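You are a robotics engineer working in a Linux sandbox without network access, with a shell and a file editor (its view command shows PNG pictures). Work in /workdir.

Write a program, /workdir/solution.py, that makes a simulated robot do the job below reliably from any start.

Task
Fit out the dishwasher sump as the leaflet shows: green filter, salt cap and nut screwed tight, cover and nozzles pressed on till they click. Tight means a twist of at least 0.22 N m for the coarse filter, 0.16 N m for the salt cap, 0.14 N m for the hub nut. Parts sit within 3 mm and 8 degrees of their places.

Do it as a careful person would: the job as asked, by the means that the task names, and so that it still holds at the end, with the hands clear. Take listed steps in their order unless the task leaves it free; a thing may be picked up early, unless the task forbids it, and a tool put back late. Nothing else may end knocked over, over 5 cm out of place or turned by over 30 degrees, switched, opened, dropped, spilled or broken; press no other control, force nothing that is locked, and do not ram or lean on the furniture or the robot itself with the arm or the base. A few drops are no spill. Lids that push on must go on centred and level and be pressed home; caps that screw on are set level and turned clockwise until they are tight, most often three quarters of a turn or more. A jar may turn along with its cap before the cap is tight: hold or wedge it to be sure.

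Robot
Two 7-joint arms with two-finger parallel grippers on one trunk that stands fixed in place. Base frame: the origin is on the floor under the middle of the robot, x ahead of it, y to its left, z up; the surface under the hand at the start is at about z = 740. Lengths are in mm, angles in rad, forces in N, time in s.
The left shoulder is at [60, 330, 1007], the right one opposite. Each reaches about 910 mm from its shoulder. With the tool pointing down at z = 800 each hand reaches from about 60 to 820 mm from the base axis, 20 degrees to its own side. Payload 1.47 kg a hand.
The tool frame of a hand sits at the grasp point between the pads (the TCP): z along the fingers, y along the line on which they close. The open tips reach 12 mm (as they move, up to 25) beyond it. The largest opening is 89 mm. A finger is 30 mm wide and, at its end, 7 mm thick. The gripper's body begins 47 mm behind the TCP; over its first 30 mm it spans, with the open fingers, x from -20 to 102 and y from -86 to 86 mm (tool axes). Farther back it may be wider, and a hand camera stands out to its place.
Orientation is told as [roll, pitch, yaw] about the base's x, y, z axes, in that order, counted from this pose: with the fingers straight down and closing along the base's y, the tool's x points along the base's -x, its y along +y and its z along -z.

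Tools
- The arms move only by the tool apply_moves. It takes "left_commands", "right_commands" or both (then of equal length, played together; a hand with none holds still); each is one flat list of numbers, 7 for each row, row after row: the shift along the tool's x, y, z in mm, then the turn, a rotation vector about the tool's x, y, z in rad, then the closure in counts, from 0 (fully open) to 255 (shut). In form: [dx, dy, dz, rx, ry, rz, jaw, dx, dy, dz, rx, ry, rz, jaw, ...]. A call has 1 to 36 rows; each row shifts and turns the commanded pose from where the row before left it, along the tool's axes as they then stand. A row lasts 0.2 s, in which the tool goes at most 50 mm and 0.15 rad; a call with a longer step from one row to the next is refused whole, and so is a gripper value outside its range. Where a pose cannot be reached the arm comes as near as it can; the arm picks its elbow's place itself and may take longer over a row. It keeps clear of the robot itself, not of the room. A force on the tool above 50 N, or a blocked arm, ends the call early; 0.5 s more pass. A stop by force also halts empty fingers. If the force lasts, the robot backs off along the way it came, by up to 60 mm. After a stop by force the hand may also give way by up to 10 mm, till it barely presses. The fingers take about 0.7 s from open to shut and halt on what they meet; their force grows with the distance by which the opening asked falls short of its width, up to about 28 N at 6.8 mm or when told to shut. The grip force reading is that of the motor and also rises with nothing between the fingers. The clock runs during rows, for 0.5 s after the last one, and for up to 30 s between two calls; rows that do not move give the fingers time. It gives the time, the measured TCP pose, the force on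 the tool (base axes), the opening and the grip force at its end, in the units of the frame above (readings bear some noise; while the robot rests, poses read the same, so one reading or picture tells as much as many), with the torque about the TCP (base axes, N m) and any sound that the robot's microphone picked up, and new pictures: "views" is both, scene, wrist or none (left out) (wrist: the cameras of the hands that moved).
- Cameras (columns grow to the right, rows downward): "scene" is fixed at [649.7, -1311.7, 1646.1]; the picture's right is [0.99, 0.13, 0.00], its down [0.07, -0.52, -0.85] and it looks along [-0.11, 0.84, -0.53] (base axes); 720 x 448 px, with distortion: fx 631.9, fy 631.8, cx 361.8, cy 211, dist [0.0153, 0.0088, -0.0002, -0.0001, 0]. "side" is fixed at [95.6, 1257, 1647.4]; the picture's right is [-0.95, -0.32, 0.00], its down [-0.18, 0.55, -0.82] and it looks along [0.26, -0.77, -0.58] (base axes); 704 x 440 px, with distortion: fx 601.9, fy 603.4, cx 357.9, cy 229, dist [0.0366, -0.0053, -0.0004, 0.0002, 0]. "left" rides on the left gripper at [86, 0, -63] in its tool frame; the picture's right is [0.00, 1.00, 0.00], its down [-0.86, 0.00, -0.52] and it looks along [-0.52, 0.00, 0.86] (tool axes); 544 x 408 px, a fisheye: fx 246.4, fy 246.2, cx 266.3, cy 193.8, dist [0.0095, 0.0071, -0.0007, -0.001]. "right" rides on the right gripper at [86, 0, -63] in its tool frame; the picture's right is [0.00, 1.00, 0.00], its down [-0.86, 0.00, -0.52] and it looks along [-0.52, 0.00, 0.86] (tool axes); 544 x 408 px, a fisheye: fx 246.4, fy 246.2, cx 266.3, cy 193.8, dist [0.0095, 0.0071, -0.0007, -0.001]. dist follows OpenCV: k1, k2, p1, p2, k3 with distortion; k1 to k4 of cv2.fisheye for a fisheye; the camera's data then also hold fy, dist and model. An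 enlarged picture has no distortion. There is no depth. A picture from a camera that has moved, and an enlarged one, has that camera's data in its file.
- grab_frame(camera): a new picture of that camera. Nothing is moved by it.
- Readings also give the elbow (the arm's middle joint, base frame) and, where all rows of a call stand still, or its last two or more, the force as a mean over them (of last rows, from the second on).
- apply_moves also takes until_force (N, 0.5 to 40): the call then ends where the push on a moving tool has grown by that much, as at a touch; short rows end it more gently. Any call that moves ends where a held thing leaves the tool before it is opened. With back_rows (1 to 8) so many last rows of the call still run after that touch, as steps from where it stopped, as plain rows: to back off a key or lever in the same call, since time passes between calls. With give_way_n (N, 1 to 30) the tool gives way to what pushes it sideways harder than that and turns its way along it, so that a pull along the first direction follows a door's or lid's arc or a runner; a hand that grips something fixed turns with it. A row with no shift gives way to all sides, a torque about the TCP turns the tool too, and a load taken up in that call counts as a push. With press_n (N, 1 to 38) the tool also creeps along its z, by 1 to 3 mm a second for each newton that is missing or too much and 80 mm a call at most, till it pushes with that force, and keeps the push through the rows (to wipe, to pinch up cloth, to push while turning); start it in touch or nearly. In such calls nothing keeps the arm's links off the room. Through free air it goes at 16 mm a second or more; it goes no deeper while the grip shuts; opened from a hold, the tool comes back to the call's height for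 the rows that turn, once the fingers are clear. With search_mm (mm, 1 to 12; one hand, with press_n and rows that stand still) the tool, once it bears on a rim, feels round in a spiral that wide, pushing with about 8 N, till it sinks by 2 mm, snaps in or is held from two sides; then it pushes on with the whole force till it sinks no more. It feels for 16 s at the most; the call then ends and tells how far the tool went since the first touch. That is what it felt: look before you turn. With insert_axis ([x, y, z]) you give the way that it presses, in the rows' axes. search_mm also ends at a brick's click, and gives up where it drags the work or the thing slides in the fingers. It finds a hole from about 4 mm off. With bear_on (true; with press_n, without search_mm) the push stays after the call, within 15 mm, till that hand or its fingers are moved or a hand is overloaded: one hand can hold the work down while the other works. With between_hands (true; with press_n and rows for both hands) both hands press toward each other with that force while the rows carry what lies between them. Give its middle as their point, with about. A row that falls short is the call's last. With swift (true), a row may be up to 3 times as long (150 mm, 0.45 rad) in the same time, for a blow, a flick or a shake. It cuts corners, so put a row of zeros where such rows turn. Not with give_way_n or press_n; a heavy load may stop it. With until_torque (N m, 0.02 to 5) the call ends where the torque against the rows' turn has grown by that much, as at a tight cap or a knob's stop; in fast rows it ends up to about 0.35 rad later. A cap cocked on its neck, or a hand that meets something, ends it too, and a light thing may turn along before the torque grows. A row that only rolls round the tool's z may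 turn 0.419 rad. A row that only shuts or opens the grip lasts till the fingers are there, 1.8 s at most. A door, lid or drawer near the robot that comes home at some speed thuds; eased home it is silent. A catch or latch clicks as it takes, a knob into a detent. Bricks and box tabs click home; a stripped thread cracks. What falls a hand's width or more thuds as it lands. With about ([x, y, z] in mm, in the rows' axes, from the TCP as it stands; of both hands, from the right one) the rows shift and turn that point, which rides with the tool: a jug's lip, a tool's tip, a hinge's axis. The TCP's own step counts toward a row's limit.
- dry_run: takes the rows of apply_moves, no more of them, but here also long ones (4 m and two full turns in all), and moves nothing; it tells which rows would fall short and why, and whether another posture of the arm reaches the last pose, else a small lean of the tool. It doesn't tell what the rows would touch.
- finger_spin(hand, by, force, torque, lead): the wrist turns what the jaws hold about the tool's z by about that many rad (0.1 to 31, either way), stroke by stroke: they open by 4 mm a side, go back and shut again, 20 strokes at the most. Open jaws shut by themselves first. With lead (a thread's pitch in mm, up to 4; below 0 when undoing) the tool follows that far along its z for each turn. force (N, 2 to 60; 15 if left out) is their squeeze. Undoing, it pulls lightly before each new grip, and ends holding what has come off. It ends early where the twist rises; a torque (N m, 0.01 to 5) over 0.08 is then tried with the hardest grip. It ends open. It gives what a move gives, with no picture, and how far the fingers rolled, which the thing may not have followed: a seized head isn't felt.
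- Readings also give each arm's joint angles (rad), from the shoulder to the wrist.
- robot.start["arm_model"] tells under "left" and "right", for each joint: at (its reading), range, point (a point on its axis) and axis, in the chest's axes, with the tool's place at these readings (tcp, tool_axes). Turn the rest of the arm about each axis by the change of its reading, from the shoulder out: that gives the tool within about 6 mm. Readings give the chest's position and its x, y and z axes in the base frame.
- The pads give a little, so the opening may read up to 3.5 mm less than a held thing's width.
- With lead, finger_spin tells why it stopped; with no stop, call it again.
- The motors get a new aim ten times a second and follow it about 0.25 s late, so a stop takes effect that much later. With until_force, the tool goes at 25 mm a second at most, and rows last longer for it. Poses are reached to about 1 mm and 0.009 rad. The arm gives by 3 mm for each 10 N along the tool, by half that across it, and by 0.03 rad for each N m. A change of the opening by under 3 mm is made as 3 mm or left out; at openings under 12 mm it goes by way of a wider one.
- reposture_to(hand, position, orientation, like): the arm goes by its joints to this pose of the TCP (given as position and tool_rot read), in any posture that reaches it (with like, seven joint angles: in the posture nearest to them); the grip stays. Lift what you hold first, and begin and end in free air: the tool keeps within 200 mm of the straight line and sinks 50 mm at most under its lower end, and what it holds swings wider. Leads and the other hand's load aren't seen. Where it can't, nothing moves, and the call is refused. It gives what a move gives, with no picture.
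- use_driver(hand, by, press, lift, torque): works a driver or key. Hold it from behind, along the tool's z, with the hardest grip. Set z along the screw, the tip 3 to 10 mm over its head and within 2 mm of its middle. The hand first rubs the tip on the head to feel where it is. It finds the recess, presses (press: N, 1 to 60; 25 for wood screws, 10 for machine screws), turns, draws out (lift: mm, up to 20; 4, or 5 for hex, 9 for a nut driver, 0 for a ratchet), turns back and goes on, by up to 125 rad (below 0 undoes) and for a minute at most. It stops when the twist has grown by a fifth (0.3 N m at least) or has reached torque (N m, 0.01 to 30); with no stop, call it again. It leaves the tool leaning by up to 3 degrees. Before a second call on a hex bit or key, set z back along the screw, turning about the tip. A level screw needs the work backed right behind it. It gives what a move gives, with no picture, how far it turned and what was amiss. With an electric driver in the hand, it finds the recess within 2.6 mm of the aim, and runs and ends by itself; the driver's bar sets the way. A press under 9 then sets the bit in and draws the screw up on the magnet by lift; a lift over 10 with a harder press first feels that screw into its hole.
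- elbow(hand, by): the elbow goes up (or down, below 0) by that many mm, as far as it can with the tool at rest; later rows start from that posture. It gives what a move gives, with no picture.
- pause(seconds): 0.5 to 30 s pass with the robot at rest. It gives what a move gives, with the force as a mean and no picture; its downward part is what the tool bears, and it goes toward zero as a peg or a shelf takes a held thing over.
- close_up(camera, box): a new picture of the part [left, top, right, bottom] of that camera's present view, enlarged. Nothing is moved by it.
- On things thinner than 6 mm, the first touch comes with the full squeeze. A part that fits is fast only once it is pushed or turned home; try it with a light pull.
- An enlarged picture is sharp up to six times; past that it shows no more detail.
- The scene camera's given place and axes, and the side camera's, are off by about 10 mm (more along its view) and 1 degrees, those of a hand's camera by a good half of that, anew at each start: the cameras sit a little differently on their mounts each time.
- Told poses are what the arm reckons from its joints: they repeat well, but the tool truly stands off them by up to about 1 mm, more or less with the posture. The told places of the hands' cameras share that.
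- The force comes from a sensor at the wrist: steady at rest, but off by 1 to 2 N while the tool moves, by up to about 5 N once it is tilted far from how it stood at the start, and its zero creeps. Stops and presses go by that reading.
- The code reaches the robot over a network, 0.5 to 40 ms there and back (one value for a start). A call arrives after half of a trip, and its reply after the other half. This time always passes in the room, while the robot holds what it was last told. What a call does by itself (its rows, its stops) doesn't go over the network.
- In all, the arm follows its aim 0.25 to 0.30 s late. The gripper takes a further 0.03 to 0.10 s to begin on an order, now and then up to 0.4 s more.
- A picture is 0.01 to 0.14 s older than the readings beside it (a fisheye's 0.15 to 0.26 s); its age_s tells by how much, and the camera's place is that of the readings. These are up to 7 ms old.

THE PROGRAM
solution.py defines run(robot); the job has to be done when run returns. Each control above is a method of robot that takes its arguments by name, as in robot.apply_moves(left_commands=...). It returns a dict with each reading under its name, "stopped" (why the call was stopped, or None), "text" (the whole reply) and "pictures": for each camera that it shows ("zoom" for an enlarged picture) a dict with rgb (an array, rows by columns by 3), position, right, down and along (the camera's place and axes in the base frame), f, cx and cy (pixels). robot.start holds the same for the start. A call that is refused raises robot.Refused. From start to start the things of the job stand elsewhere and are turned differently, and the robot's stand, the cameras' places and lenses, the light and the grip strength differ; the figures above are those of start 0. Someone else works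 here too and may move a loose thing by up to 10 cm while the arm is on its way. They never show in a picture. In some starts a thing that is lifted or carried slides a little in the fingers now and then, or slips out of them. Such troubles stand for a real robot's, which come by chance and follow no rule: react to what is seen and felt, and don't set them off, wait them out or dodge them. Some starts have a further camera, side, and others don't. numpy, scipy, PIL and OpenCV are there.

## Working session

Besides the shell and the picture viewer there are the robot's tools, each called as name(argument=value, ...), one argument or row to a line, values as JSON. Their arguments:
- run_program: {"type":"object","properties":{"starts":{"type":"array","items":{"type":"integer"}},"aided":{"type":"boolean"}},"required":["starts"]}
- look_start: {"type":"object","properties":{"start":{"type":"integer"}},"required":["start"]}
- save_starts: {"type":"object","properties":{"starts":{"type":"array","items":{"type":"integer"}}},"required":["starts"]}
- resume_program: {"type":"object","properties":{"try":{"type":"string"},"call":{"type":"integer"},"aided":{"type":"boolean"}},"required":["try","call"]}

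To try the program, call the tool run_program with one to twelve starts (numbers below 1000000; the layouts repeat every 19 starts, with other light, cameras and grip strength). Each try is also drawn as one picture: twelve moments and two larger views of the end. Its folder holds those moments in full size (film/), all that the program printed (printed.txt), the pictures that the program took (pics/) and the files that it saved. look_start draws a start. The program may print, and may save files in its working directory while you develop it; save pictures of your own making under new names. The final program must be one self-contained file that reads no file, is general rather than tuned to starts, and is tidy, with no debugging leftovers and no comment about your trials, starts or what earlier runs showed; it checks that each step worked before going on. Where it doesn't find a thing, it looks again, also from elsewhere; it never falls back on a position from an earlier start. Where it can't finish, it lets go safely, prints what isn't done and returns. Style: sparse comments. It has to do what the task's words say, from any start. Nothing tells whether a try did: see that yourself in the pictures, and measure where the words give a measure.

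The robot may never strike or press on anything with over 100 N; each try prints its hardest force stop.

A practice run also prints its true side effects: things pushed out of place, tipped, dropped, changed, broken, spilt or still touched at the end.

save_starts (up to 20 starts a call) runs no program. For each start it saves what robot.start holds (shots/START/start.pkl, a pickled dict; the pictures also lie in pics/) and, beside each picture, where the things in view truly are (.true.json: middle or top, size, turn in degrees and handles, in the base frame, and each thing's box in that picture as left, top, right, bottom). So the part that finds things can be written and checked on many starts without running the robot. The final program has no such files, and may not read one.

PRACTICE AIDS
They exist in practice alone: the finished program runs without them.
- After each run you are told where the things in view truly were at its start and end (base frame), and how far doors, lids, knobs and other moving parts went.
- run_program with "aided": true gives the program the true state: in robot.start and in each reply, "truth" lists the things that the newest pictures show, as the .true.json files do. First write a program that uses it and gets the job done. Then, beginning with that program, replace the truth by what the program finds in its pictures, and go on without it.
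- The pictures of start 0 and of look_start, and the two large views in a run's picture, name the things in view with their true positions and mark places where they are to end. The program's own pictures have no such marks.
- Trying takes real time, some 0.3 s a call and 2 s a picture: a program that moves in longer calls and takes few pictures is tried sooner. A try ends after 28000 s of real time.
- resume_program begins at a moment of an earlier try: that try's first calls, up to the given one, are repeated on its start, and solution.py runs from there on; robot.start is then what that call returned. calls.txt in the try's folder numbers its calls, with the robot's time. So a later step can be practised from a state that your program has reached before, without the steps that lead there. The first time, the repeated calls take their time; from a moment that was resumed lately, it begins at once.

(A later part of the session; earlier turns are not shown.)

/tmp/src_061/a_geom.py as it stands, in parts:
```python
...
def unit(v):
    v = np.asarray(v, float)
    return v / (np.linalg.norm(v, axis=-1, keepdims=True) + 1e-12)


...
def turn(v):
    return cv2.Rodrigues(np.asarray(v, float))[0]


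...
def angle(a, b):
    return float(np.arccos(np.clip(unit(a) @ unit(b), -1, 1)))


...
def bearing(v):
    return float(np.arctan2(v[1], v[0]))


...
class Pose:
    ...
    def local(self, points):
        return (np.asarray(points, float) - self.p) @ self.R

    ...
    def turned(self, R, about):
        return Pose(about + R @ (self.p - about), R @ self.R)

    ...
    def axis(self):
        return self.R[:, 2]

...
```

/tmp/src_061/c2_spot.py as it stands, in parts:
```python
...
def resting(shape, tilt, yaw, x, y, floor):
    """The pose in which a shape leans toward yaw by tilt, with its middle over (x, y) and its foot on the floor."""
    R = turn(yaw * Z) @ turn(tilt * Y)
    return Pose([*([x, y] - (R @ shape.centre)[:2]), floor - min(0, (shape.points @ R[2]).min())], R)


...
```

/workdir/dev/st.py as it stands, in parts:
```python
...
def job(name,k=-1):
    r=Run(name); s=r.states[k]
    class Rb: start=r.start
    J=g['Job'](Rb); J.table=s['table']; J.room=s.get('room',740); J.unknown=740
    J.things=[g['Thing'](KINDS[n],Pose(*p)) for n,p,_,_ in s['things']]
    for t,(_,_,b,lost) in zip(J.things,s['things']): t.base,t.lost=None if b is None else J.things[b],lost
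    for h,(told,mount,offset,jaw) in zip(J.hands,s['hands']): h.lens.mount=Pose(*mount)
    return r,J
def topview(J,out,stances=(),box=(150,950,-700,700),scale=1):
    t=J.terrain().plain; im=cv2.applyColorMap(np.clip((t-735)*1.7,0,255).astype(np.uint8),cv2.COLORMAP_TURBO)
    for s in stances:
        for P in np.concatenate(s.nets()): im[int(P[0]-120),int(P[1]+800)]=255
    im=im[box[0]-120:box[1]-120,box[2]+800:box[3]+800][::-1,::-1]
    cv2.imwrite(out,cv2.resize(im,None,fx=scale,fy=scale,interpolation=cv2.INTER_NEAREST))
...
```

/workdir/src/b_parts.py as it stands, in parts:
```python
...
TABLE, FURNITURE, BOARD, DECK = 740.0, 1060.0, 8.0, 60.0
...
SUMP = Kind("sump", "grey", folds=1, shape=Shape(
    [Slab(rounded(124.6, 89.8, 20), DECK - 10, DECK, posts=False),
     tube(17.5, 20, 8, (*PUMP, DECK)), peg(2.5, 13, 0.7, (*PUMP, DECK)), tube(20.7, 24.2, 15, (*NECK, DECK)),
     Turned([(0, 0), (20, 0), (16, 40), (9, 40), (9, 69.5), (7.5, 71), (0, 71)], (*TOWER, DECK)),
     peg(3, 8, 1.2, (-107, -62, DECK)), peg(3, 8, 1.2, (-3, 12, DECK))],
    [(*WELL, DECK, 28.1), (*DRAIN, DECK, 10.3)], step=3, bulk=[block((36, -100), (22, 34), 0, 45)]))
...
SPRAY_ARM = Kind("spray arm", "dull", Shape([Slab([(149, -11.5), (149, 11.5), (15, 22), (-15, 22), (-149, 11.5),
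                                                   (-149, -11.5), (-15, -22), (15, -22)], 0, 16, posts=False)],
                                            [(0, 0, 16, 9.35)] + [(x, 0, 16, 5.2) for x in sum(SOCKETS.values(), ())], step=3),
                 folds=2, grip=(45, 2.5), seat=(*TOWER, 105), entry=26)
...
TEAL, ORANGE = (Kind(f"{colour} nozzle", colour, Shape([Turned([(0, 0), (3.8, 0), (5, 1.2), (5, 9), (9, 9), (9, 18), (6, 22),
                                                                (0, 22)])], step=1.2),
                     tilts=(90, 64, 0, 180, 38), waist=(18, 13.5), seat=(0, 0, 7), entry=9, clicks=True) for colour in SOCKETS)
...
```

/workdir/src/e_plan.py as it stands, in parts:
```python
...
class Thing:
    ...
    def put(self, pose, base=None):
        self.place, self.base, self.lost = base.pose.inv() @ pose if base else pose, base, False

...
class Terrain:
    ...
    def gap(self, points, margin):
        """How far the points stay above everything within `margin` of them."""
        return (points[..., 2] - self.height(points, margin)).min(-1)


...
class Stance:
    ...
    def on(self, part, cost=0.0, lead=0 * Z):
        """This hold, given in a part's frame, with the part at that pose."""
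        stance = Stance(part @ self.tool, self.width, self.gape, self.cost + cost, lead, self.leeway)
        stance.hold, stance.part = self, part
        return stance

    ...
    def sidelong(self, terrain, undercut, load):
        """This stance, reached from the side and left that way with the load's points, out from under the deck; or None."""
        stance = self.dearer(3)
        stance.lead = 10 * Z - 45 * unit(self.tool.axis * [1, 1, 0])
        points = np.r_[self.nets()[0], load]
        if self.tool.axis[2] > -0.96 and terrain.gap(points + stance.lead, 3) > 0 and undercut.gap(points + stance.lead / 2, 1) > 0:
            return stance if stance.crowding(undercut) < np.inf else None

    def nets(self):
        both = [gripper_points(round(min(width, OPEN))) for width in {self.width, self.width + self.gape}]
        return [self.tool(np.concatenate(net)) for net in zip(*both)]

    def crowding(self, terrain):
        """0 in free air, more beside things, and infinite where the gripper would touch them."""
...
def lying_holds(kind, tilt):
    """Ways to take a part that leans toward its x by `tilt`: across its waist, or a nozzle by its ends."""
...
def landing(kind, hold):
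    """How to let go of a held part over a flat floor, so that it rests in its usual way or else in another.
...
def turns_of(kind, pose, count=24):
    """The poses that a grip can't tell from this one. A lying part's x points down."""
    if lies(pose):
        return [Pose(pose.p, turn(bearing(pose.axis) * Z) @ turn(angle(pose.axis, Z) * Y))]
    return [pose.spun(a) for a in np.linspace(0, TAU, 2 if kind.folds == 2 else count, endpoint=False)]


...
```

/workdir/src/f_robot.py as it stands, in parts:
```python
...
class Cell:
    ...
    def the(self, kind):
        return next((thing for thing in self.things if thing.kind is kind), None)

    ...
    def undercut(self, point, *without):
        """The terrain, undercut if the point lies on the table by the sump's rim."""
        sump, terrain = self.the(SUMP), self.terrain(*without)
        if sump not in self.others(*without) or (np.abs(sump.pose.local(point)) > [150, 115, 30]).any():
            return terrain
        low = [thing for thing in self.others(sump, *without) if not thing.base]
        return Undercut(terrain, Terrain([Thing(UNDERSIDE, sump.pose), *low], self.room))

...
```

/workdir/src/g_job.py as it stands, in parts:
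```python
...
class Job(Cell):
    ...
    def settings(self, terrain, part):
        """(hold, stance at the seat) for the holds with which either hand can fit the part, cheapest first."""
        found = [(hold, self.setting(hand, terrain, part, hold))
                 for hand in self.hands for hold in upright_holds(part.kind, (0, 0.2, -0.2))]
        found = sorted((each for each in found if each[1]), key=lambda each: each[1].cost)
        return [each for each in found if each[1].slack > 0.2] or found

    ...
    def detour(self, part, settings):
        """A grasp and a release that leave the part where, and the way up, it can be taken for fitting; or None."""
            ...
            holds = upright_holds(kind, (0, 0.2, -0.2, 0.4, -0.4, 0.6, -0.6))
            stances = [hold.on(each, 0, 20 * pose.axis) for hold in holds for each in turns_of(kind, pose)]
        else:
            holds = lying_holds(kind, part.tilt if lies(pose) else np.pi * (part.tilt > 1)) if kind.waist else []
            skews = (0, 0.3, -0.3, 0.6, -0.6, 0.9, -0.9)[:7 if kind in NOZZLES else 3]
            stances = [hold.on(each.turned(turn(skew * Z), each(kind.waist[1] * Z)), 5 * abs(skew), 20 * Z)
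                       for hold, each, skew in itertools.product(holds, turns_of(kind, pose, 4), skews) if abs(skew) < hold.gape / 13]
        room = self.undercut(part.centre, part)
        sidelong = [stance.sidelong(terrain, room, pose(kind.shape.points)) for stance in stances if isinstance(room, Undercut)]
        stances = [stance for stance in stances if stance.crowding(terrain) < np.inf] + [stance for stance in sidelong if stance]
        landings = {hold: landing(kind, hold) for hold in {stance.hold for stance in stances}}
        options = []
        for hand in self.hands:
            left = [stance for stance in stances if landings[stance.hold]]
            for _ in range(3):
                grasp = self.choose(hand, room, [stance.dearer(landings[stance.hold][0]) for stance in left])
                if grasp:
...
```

```bash
cd /workdir && cat > dev/t211.py <<'EOF'
from st import *
import time
r,J=job('066_start192',-2)
sump=J.the(SUMP); print('sump',sump.pose.p,np.degrees(sump.pose.yaw))
for t in J.things: print(t.kind.name,t.centre,bool(t.base),t.lost)
part=[t for t in J.things if t.kind is ORANGE and not t.base][0]
arm=J.the(SPRAY_ARM)
p=sump.pose([122,-46.7,0]); part.put(resting(ORANGE.shape,np.pi,0,p[0],p[1],TABLE)); print(part.pose.p,part.pose.axis)
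arm.place=Pose(arm.place.p,turn((bearing(sump.pose.local(part.centre)-SPRAY_ARM.seat)+np.pi/2)*Z))
kind,pose,terrain=part.kind,part.pose,J.terrain(part)
holds=lying_holds(kind,np.pi); print(len(holds))
skews=(0,0.3,-0.3,0.6,-0.6,0.9,-0.9)
stances=[hold.on(each.turned(turn(skew*Z),each(kind.waist[1]*Z)),5*abs(skew),20*Z) for hold,each,skew in itertools.product(holds,turns_of(kind,pose,4),skews) if abs(skew)<hold.gape/13]
room=J.undercut(part.centre,part); print(type(room),len(stances))
t=time.time()
a=[s for s in stances if s.crowding(terrain)<np.inf]; print('plain',len(a))
b=[s for s in stances if s.crowding(room)<np.inf]; print('undercut w lead up',len(b))
c=[s for s in (s.sidelong(terrain,room,pose(kind.shape.points)) for s in stances) if s]; print('sidelong',len(c),time.time()-t)
for s in c[:30]: print(np.degrees(bearing(s.tool.axis)).round(),np.degrees(angle(s.tool.axis,-Z)).round(),s.gape,s.tool.R[2,0].round(2),landing(kind,s.hold) is not None)
t=time.time(); print(J.detour(part,J.settings(terrain,part)),time.time()-t)
topview(J,'/tmp/top.png',box=(250,800,-350,250),scale=2)
EOF
./py dev/t211.py
```

```text
sump [512.7  74.2 740. ] -94.49424211976775
sump [512.7  74.2 830.5] False False
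leaflet [784.   70.  740.5] False False
board with collars [ 516.8 -286.4  749. ] False False
board with rails [502.5 399.6 747.5] False False
spray arm [561.2  69.1 851.7] True False
fine filter [492.1 131.  783.6] True False
bearing ring [560.6  70.4 843.5] True False
pump cover [455.1  42.6 813. ] True False
salt cap [548.2 -10.9 809.9] True False
sieve plate [492.1 131.  809. ] True False
coarse filter [492.1 131.  804. ] True False
hub nut [560.6  70.4 869.2] True False
check valve [450.7 -13.2 804.3] True False
impeller [455.1  42.6 810.9] True False
teal nozzle [558.3  14.  860.6] True False
teal nozzle [564.3 123.8 862.9] True False
teal nozzle [566.5 163.7 863.7] True False
orange nozzle [ 479.6 -340.   758.5] False False
teal nozzle [556.2 -26.  859.8] True False
orange nozzle [379.5 -79.7 749.7] False False
[456.6 -43.8 762. ] [ 0.  0. -1.]
780
<class 'Undercut'> 15600
plain 0
undercut w lead up 0
sidelong 0 8.50072193145752
None 6.105931520462036
```

```bash
cd /workdir && cat >> dev/t211.py <<'EOF'
import collections
cnt=collections.Counter()
load=pose(kind.shape.points)
for s in stances:
    lead=10*Z-45*unit(s.tool.axis*[1,1,0]); f,b=s.nets(); pts=np.r_[f,load]
    if s.tool.axis[2]<=-0.96: continue
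    key=(int(np.degrees(bearing(s.tool.axis))//20*20),int(np.degrees(angle(s.tool.axis,-Z))+.5),'camup' if s.tool.R[2,0]>0 else 'camdn')
    why=[n for n,bad in (('out',terrain.gap(pts+lead,3)<=0),('half',room.gap(pts+lead/2,1)<=0),('fing',room.gap(f,1)<-0.3),('body',room.gap(b,5)<2),('body2',room.gap(b+lead,5)<2)) if bad]
    if len(why)<=1: cnt[key+tuple(why)]+=1
for k in sorted(cnt): print(k,cnt[k])
EOF
./py dev/t211.py | tail -n +26
```

```text
undercut w lead up 0
sidelong 0 7.986286640167236
None 6.0034520626068115
(40, 60, 'camup', 'fing') 2
(60, 50, 'camup', 'fing') 8
(60, 60, 'camup', 'fing') 24
(80, 40, 'camup', 'fing') 4
(80, 50, 'camup', 'fing') 18
(80, 60, 'camup', 'fing') 24
```

View /tmp/top.png

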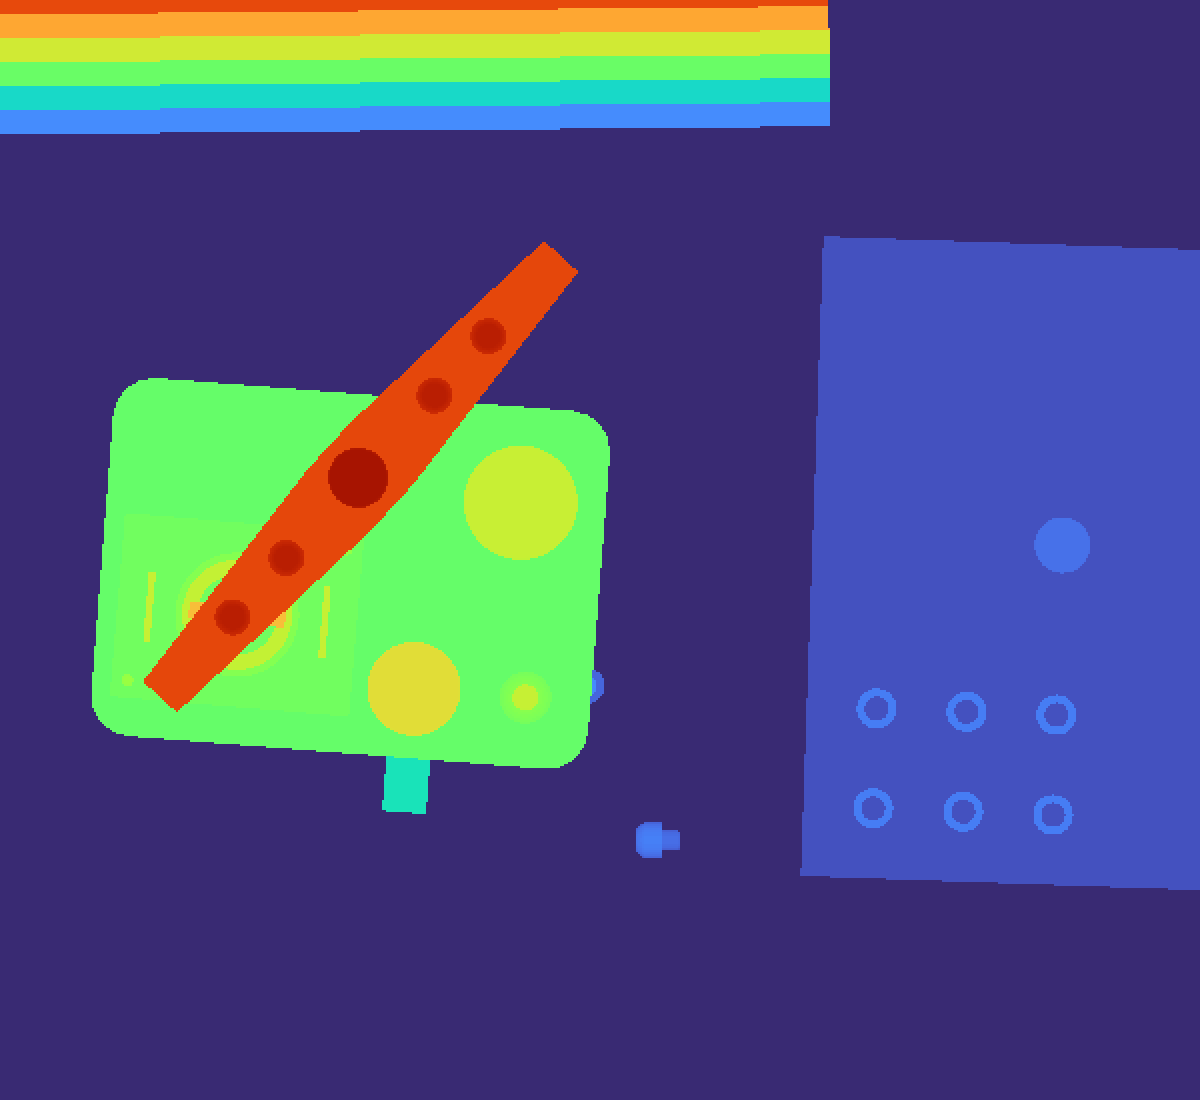

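```bash
cd /workdir && sed -n 140,324p src/d_arm.py
```

```text
            slack = self.slack(q)
            better = slack > best[todo] + 0.1 * abs(swivel)
            found[todo[better]], best[todo[better]] = q[better], slack[better]
        return found


class Lens:
    """Where a hand's camera is told to sit, where it was found to sit, and its colour cast."""

    def __init__(self, picture, tool):
        self.told = Pose((86.0, 0.0, -63.4), tool.R.T @ axes_of(picture))
        self.mount, self.cast = self.told, None
        self.f, self.centre = picture["f"], np.array([picture["cx"], picture["cy"]])
        self.size = np.array(picture["rgb"].shape[1::-1])

    def box(self, points):
        """The part of the fisheye picture that holds these points of the tool frame."""
        q = self.mount.local(points)
        pixels = self.centre + self.f * unit(q[:, :2]) * np.arctan2(np.hypot(q[:, 0], q[:, 1]), q[:, 2])[:, None]
        middle = (pixels.min(0) + pixels.max(0)) / 2
        half = np.clip(np.ptp(pixels, axis=0).max() / 2, 42, 140)
        middle = np.clip(middle, half, self.size - 1 - half)
        return [int(v) for v in (*(middle - half), *(middle + half))]


def axes_of(picture):
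    return Rotation.from_matrix(np.c_[picture["right"], picture["down"], picture["along"]]).as_matrix()


class Hand:
    def __init__(self, robot, side, readings):
        self.robot, self.side, self.readings = robot, side, readings
        chest = Pose(readings["chest position"], np.array(readings["chest axes"]).T)
        self.chain = Chain(robot.start["arm_model"][side], chest)
        self.shoulder = self.chain.points[0]
        self.outward = np.sign(self.shoulder[1])
        self.home = Pose((250, 520 * self.outward, 1060), tool_down(1.2 * self.outward))
        self.midway = Pose((450, 280 * self.outward, 1060), tool_down(0))
        self.offset = np.zeros(3)
        self.lens = Lens(robot.start["pictures"][side], self.pose)
        self.aim, self.jaw = self.pose, 0
        self.load, self.hold, self.clicks, self.bare, self.shunned = None, None, 0, np.zeros(3), []

    def reading(self, name):
        return np.array(self.readings[f"{self.side}_{name}"], float)

    @property
    def pose(self):
        turned = Rotation.from_euler("xyz", self.reading("tool_rot")).as_matrix()
        return Pose(self.reading("position") + self.offset, turned @ DOWN)

    @property
    def width(self):
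        return float(self.reading("gripper_width"))

    @property
    def joints(self):
        return self.reading("joint angles")

    @property
    def felt(self):
        return self.reading("ft_force") - self.bare

    @property
    def twist(self):
        return self.reading("torque")[2]

    @property
    def carried(self):
        return self.pose @ self.hold.tool.inv()

    def postures(self, poses):
        """Postures for these tool poses, near the present one where that leaves room."""
        near = self.chain.near(poses, self.joints)
        poor = np.flatnonzero((self.chain.slack(near) < 0.35) | (np.nan_to_num(np.abs(near - self.joints)).max(1) > 1.0))
        if len(poor):
            near[poor] = self.chain.postures([poses[k] for k in poor])
        return near

    def raised(self, pose, joints, level):
        """The pose lifted toward this level as far as the joints allow, and drawn in if need be: (pose, posture)."""
        poses = [pose]
        for z in np.arange(level, pose.p[2], -25)[::-1]:
            lifted = pose + (z - pose.p[2]) * Z
            wrist = lifted.p - 230 * pose.axis - self.shoulder
            excess = norm(wrist[:2]) - np.sqrt(max(700 ** 2 - wrist[2] ** 2, 0))
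            poses.append(lifted + -max(excess, 0) * unit(wrist * [1, 1, 0]))
        postures = self.chain.near(poses, joints)
        top = np.argmin(np.r_[self.chain.slack(postures[1:]) > -0.1, False])
        return poses[top], postures[top] if top else joints

    def call(self, control, aim, **arguments):
        try:
            reply = getattr(self.robot, control)(**arguments)
        except self.robot.Refused as refusal:
            raise Refusal(f"the robot refused a move ({refusal})")
        self.readings.update(reply)
        self.clicks += sum("heard" in text and ("snap" in text or "click" in text) for text in reply["text"].splitlines())
        now = self.pose
        kept = not reply["stopped"] and norm(aim.p - now.p) < 2.5 and norm(turn_of(aim.R @ now.R.T)) < 0.03
        self.aim = aim if kept else now
        if self.load and abs(self.width - self.hold.width) > 2.5:
            self.load.lost, self.hold.width = self.width < 1.5, self.width
            raise Setback(f"the {self.load.kind.name} slipped {'from' if self.load.lost else 'in'} the fingers")
        return reply["stopped"]

    def play(self, path, **options):
        """Runs the tool through these poses, one row each, and tells why it stopped early, if it did."""
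        for first in range(0, len(path), 36):
            poses, rows = path[first:first + 36], []
            for before, after in zip([self.aim] + poses, poses):
                rows += [*before.local(after.p), *turn_of(before.R.T @ after.R), self.jaw]
            options[f"{self.side}_commands"] = [float(v) for v in rows]
            stopped = self.call("apply_moves", poses[-1], **options)
            if stopped or self.aim is not poses[-1]:
                return stopped

    def move(self, goal, pace=45.0, **options):
        return self.play(line(self.aim, goal, pace), **options)

    def go(self, *poses, pace=45.0):
        """Moves through free air, and makes sure that it got there."""
        path = [step for start, goal in zip((self.aim,) + poses, poses) for step in line(start, goal, pace)]
        if self.play(path):
            raise Setback(f"the {self.side} hand was stopped on its way")
        if norm(self.pose.p - poses[-1].p) > 2.5:
            self.move(poses[-1], pace)
        if norm(self.pose.p - poses[-1].p) > 8:
            raise Setback(f"the {self.side} hand fell short of its goal")

    def tare(self):
        self.bare = self.reading("ft_force")

    def bear(self, force, shift=0 * Z, give=0.12):
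        """One short step toward pushing straight down with this force, giving way sideways by `give` mm for each N."""
        side = self.felt * [1, 1, 0]
        aim = self.aim + (shift + give * side * (norm(side) > 1) - np.clip(0.35 * (force - self.felt[2]), -6, 2.5) * Z)
        if not self.play([aim]):
            self.aim = aim

    def sink(self, seat, force, beyond=3.0):
        """Goes down toward the height `seat` till something clicks, or till this force takes it no further."""
        clicks, stalls = self.clicks, 0
        for _ in range(70):
            before = self.pose.p[2]
            if self.clicks > clicks or before < seat - beyond or stalls >= (1 if before < seat + 1.5 and force < 10 else 4):
                break
            self.bear(force + 2)
            stalls = stalls + 1 if self.felt[2] > force and before - self.pose.p[2] < 0.4 else 0

    def ease_off(self):
        for _ in range(8):
            if self.felt[2] > 1.5 or norm(self.felt[:2]) > 2.5:
                self.bear(-1)

    def set_jaws(self, width):
        jaw = int(np.clip(round((OPEN - width) / 0.349), 0, 255))
        if jaw != self.jaw:
            self.jaw = jaw
            self.play([self.aim])

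    def rest(self, seconds=0.6):
        self.call("pause", self.aim, seconds=seconds)

    def glide(self, goal, joints):
        stops = self.chain.stops(self.joints, joints)
        poses = [Pose(p, R) for p, R in zip(*self.chain.forward(np.array(stops))[:2])][:-1] + [goal]
        for pose, like in zip(poses, stops):
            orientation = Rotation.from_matrix(pose.R @ DOWN.T).as_euler("xyz")
            if self.call("reposture_to", pose, hand=self.side, position=(pose.p - self.offset).tolist(),
                         orientation=orientation.tolist(), like=like.tolist()):
                raise Setback(f"the {self.side} arm was stopped on its way")

    def look(self, centre, radius, blinds=()):
        """An enlarged picture of a ball in the room."""
        ball = centre + circle(0 * Z, radius, radius)[0] @ swing(Z, centre - self.pose(self.lens.mount.p)).T
        picture = self.robot.close_up(camera=self.side, box=self.lens.box(self.pose.local(ball)))["pictures"]["zoom"]
        tool = Pose(self.pose.p, axes_of(picture) @ self.lens.told.R.T)
        return View(picture, tool, self.lens, [(finger_shape(self.width), tool), *blinds])


def line(start, goal, pace):
    twist = turn_of(start.R.T @ goal.R)
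    n = max(1, int(np.ceil(max(norm(goal.p - start.p) / pace, norm(twist) / 0.14))))
    return [Pose(start.p + (goal.p - start.p) * k / n, start.R @ turn(twist * k / n)) for k in range(1, n)] + [goal]
```

```bash
cd /workdir && cat src/c2_spot.py; cat dev/ed.py
```

```text
# ---------------------------------------------------------------- finding things

CORNER, EXTENT, CELL = np.array([120, -800]), np.array([880, 1600]), 2


class Atlas:
    """Top views of the table, put together from many pictures."""

    def __init__(self, views):
        self.views, self.layers = views, []
        self.xs, self.ys = (np.arange(low, low + size, CELL) for low, size in zip(CORNER, EXTENT))
        for view in views:
            rgb = cv2.GaussianBlur(view.rgb, (0, 0), 1.0)
            pixels = np.stack(np.meshgrid(*(np.arange(4, n, 8) for n in view.size)), -1)
            flat = pixels.reshape(-1, 2)
            weight = np.maximum(-view.rays(flat)[:, 2], 0) ** 6 * view.shows(view.at_height(flat, TABLE))
            weight = cv2.resize(weight.reshape(pixels.shape[:2]), rgb.shape[1::-1])
            weight *= np.interp(np.median(rgb, axis=2), [240, 252], [1, 0.1])
            self.layers.append((rgb, weight.astype(np.float32), view.shares))

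    def table(self):
        """The cells of the table's top, whose ends are taken from its front half."""
        mint = ndimage.binary_opening(self.level("mint", TABLE)[0] > 0.5, iterations=8)
        rows, table = np.flatnonzero(mint.sum(1) > 60), np.zeros_like(mint)
        if len(rows):
            columns = np.flatnonzero(mint[rows[0]:rows[0] + 175].sum(0) > 12)
            table[rows[0]:rows[-1], columns[0]:columns[-1]] = True
        return table

    def level(self, colour, z):
        """For each cell at the height z: how surely it has this colour, and its edge as (cos, sin) of twice its angle."""
        size = (len(self.ys), len(self.xs))
        sums, weights = np.zeros((3, *size[::-1]), np.float32), 0.003
        for view, (rgb, weight, shares) in zip(self.views, self.layers):
            plane = np.c_[CELL * Y, CELL * X, [self.xs[0], self.ys[0], z] - view.camera.p]
            warp = np.array([[view.f, 0, view.centre[0]], [0, view.f, view.centre[1]], [0, 0, 1]]) @ view.camera.R.T @ plane
            layers = 16 * np.sqrt(rgb + np.float32(8)), weight, shares.get(colour, shares["mint"]) / np.float32(255)
            tones, weight, share = (cv2.warpPerspective(layer, warp, size, flags=cv2.INTER_LINEAR | cv2.WARP_INVERSE_MAP)
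                                    for layer in layers)
            ahead = warp[2, 0] * np.arange(size[0]) + warp[2, 1] * np.arange(size[1])[:, None] + warp[2, 2] > 0
            weight = cv2.erode(weight, None) * ahead
            gx, gy = cv2.Sobel(tones, -1, 0, 1) / 8, cv2.Sobel(tones, -1, 1, 0) / 8
            xx, yy, xy = (gx * gx).sum(2), (gy * gy).sum(2), (gx * gy).sum(2)
            if colour == "print":
                share = (1 - share) * (0.6 + (xx + yy) / (xx + yy + 30))
            sums += weight * np.array([share, (xx - yy) / (xx + yy + 30), 2 * xy / (xx + yy + 30)])
            weights = weights + weight
        return sums / weights

    def places(self, kind, floor, allowed, count):
        """Where colour and edges are most like the kind seen from above: (likeness, x, y, yaw)."""
        shape = Shape(kind.shape.solids, kind.shape.rims, step=1)
        rest = resting(shape, kind.tilts[0], 0, 0, 0, 0)
        span = CELL * np.arange(-int(shape.radius / CELL) - 6, int(shape.radius / CELL) + 7)
        relief = shape.relief(rest, span, span)
        height, body = np.median(relief[relief > 0]), relief > 0
        fringe = ndimage.binary_dilation(body, iterations=4) & ~ndimage.binary_dilation(body)
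        points, tangents = shape.edges(rest.local(1e4 * Z + X))
        points, tangents = rest(points), tangents @ rest.R.T
        kept = np.abs(points[:, 2] - height) < 10
        if kind is LEAFLET:
            fringe[span > -30], kept = False, kept & (points[:, 0] < -49)
        doubled = 2 * np.arctan2(tangents[kept, 0], -tangents[kept, 1])
        kernels = [body / body.sum() - fringe / fringe.sum()] + [
            np.histogram2d(*points[kept, :2].T, 2 * [np.r_[span, span[-1] + CELL] - CELL / 2], weights=part)[0] / kept.sum()
            for part in (np.cos(doubled), np.sin(doubled))]
        share, cos, sin = self.level(kind.colour, floor + height)
        yaws = np.arange(-0.8, 0.8, 0.03) if kind is LEAFLET else np.arange(0, np.pi, min(0.1, 6 / shape.radius))
        best, turned, found = np.full_like(share, -1), np.zeros_like(share), []
        for yaw in yaws if shape.radius > 60 else [0.0]:
            spin = cv2.getRotationMatrix2D(((len(span) - 1) / 2,) * 2, np.degrees(yaw), 1)
            blob, u, v = (cv2.warpAffine(kernel.astype(np.float32), spin, kernel.shape) for kernel in kernels)
            c, s = np.cos(2 * yaw), np.sin(2 * yaw)
            likeness = cv2.filter2D(share, -1, blob) + cv2.filter2D(cos, -1, c * u - s * v) + cv2.filter2D(sin, -1, s * u + c * v)
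            better = allowed & (likeness > best)
            best[better], turned[better] = likeness[better], yaw
        for _ in range(count):
            i, j = np.unravel_index(best.argmax(), best.shape)
            found.append((float(best[i, j]), self.xs[i], self.ys[j], float(turned[i, j])))
            best[np.hypot(self.xs[:, None] - self.xs[i], self.ys - self.ys[j]) < 0.8 * shape.radius] = -1
        return found


def resting(shape, tilt, yaw, x, y, floor):
    """The pose in which a shape leans toward yaw by tilt, with its middle over (x, y) and its foot on the floor."""
    R = turn(yaw * Z) @ turn(tilt * Y)
    return Pose([*([x, y] - (R @ shape.centre)[:2]), floor - min(0, (shape.points @ R[2]).min())], R)


def rest_poses(kind, x, y, yaw, floor, tilts):
    """First guesses for a thing at this place: level or propped on an edge, and in its other ways of lying."""
    if kind in FIXTURES:
        return [resting(kind.shape, 0, yaw + half, x, y, floor) for half in (0, np.pi)[:1 if kind is LEAFLET else 2]]
    spins = [yaw] if kind.shape.radius > 60 else np.arange(0, TAU / kind.folds - 0.1, 0.36) if kind.folds else [0.0]
    prop, poses = min(0.3, 6 / kind.shape.radius), []
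    for tilt in tilts:
        for lean, way in ([(tilt, way) for way in np.arange(10) * TAU / 10] if 0 < tilt < 3 else
                          [(tilt, 0)] + [(tilt + prop, way) for way in np.arange(4) * TAU / 4]):
            poses += [resting(kind.shape, lean, way, x, y, floor).spun(spin - way * bool(kind.folds)) for spin in spins]
    return poses


def best_fit(kind, poses, views, known, finest):
    """Fits from each first guess roughly, and from the best of them finely: (pose, score)."""
    def scored(pose, views, spreads):
        pose, agreement = fit(kind.shape, pose, views, spreads, known)
        overlap = np.mean([view.overlap(kind, pose) for view in views]) if kind in STEPS else 1
        return pose, agreement * min(1, overlap / 0.22) + 0.5 * overlap

    spreads = (10, 8, 6, 5, 4, 3, 2, 1.5) if kind is SUMP else (4, 3, 2, 1.5)
    rough = sorted((scored(pose, views[:2], spreads) for pose in poses), key=lambda each: -each[1])
    return max((scored(pose, views, np.geomspace(2, finest, 7)) for pose, _ in rough[:3]), key=lambda each: each[1])


def centred(kind, pose, views):
    """The pose slid along the floor till its outline lies over the pixels of the kind's colour."""
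    for _ in range(2):
        shifts = [(share / (share.sum() + 1) - inside / (inside.sum() + 1)) @ points
                  for points, inside, share in (view.screen(kind, pose) for view in views)]
        pose = pose + np.mean(shifts, 0) * [1, 1, 0]
    return pose


def pin_down(kind, pose, views, floor):
    """Fits a part that rests near this pose, however it lies: (pose, score)."""
    def near(tilts):
        return rest_poses(kind, *best(kind.shape.centre)[:2], pose.yaw, floor, tilts)

    def guesses():
        for tilts in (kind.tilts[:1], kind.tilts[1:], kind.tilts[:1]):
            yield [pose] + near(tilts)
        if len(kind.tilts) > 1 and (score < 0.7 or abs(angle(best.axis, Z) - kind.tilts[0]) > 0.4):
            yield [centred(kind, each, views) for each in near(kind.tilts)]
            spins = np.arange(0, TAU / kind.folds, 0.36) if kind.folds else [0]
            yield [best.turned(turn((a + half) * Z), best(kind.shape.centre)).spun(spin)
                   for a, half, spin in itertools.product((0, 0.2, -0.2), (0, np.pi), spins)]

    best, score = pose, 0
    for poses in guesses():
        best, score = max((best, score), best_fit(kind, poses, views, doubt(10, 0.5), 0.3), key=lambda each: each[1])
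        if score > SURE:
            break
    return best, score


def right_way_round(shape, pose, views):
    """The pose as it is, or else end for end if that explains more of the edges in the views."""
    fits = [fit(shape, each, views, (3, 2) + FINE, doubt(5, 0.2))
            for each in (pose, pose.turned(turn(np.pi * pose.R[:, 0]), pose(shape.centre)))]
    own, other = ((agreement - SEEN) * sum(len(view.edges(shape, each)[0]) for view in views) for each, agreement in fits)
    return fits[1][0] if other > max(1.1 * own, 0) else pose


def facing(views, point, count):
    """The views that show the point from most nearly above."""
    showing = [view for view in views if view.shows(point[None])[0]]
    return sorted(showing or views, key=lambda view: unit(point - view.camera.p)[2])[:count]
def sub(path, old, new):
    path = '/workdir/' + path; s = open(path).read()
    assert s.count(old) == 1, (path, s.count(old), old[:60])
    open(path, 'w').write(s.replace(old, new))
def between(path, a, b, new):
    path = '/workdir/' + path; s = open(path).read()
    assert s.count(a) == 1, (path, s.count(a), a)
    i = s.index(a); j = s.index(b, i) if b else len(s)
    open(path, 'w').write(s[:i] + new + s[j:])
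A, B, C, C2, D, E, F, G, H = 'src/a_geom.py src/b_parts.py src/c_vision.py src/c2_spot.py src/d_arm.py src/e_plan.py src/f_robot.py src/g_job.py dev/hook.py'.split()
```

save_starts(
  starts=[211],
)

```text
shots/211: start.pkl, pics/000_scene.true.json, pics/000_right.true.json, pics/000_left.true.json, pics/000_side.true.json
```

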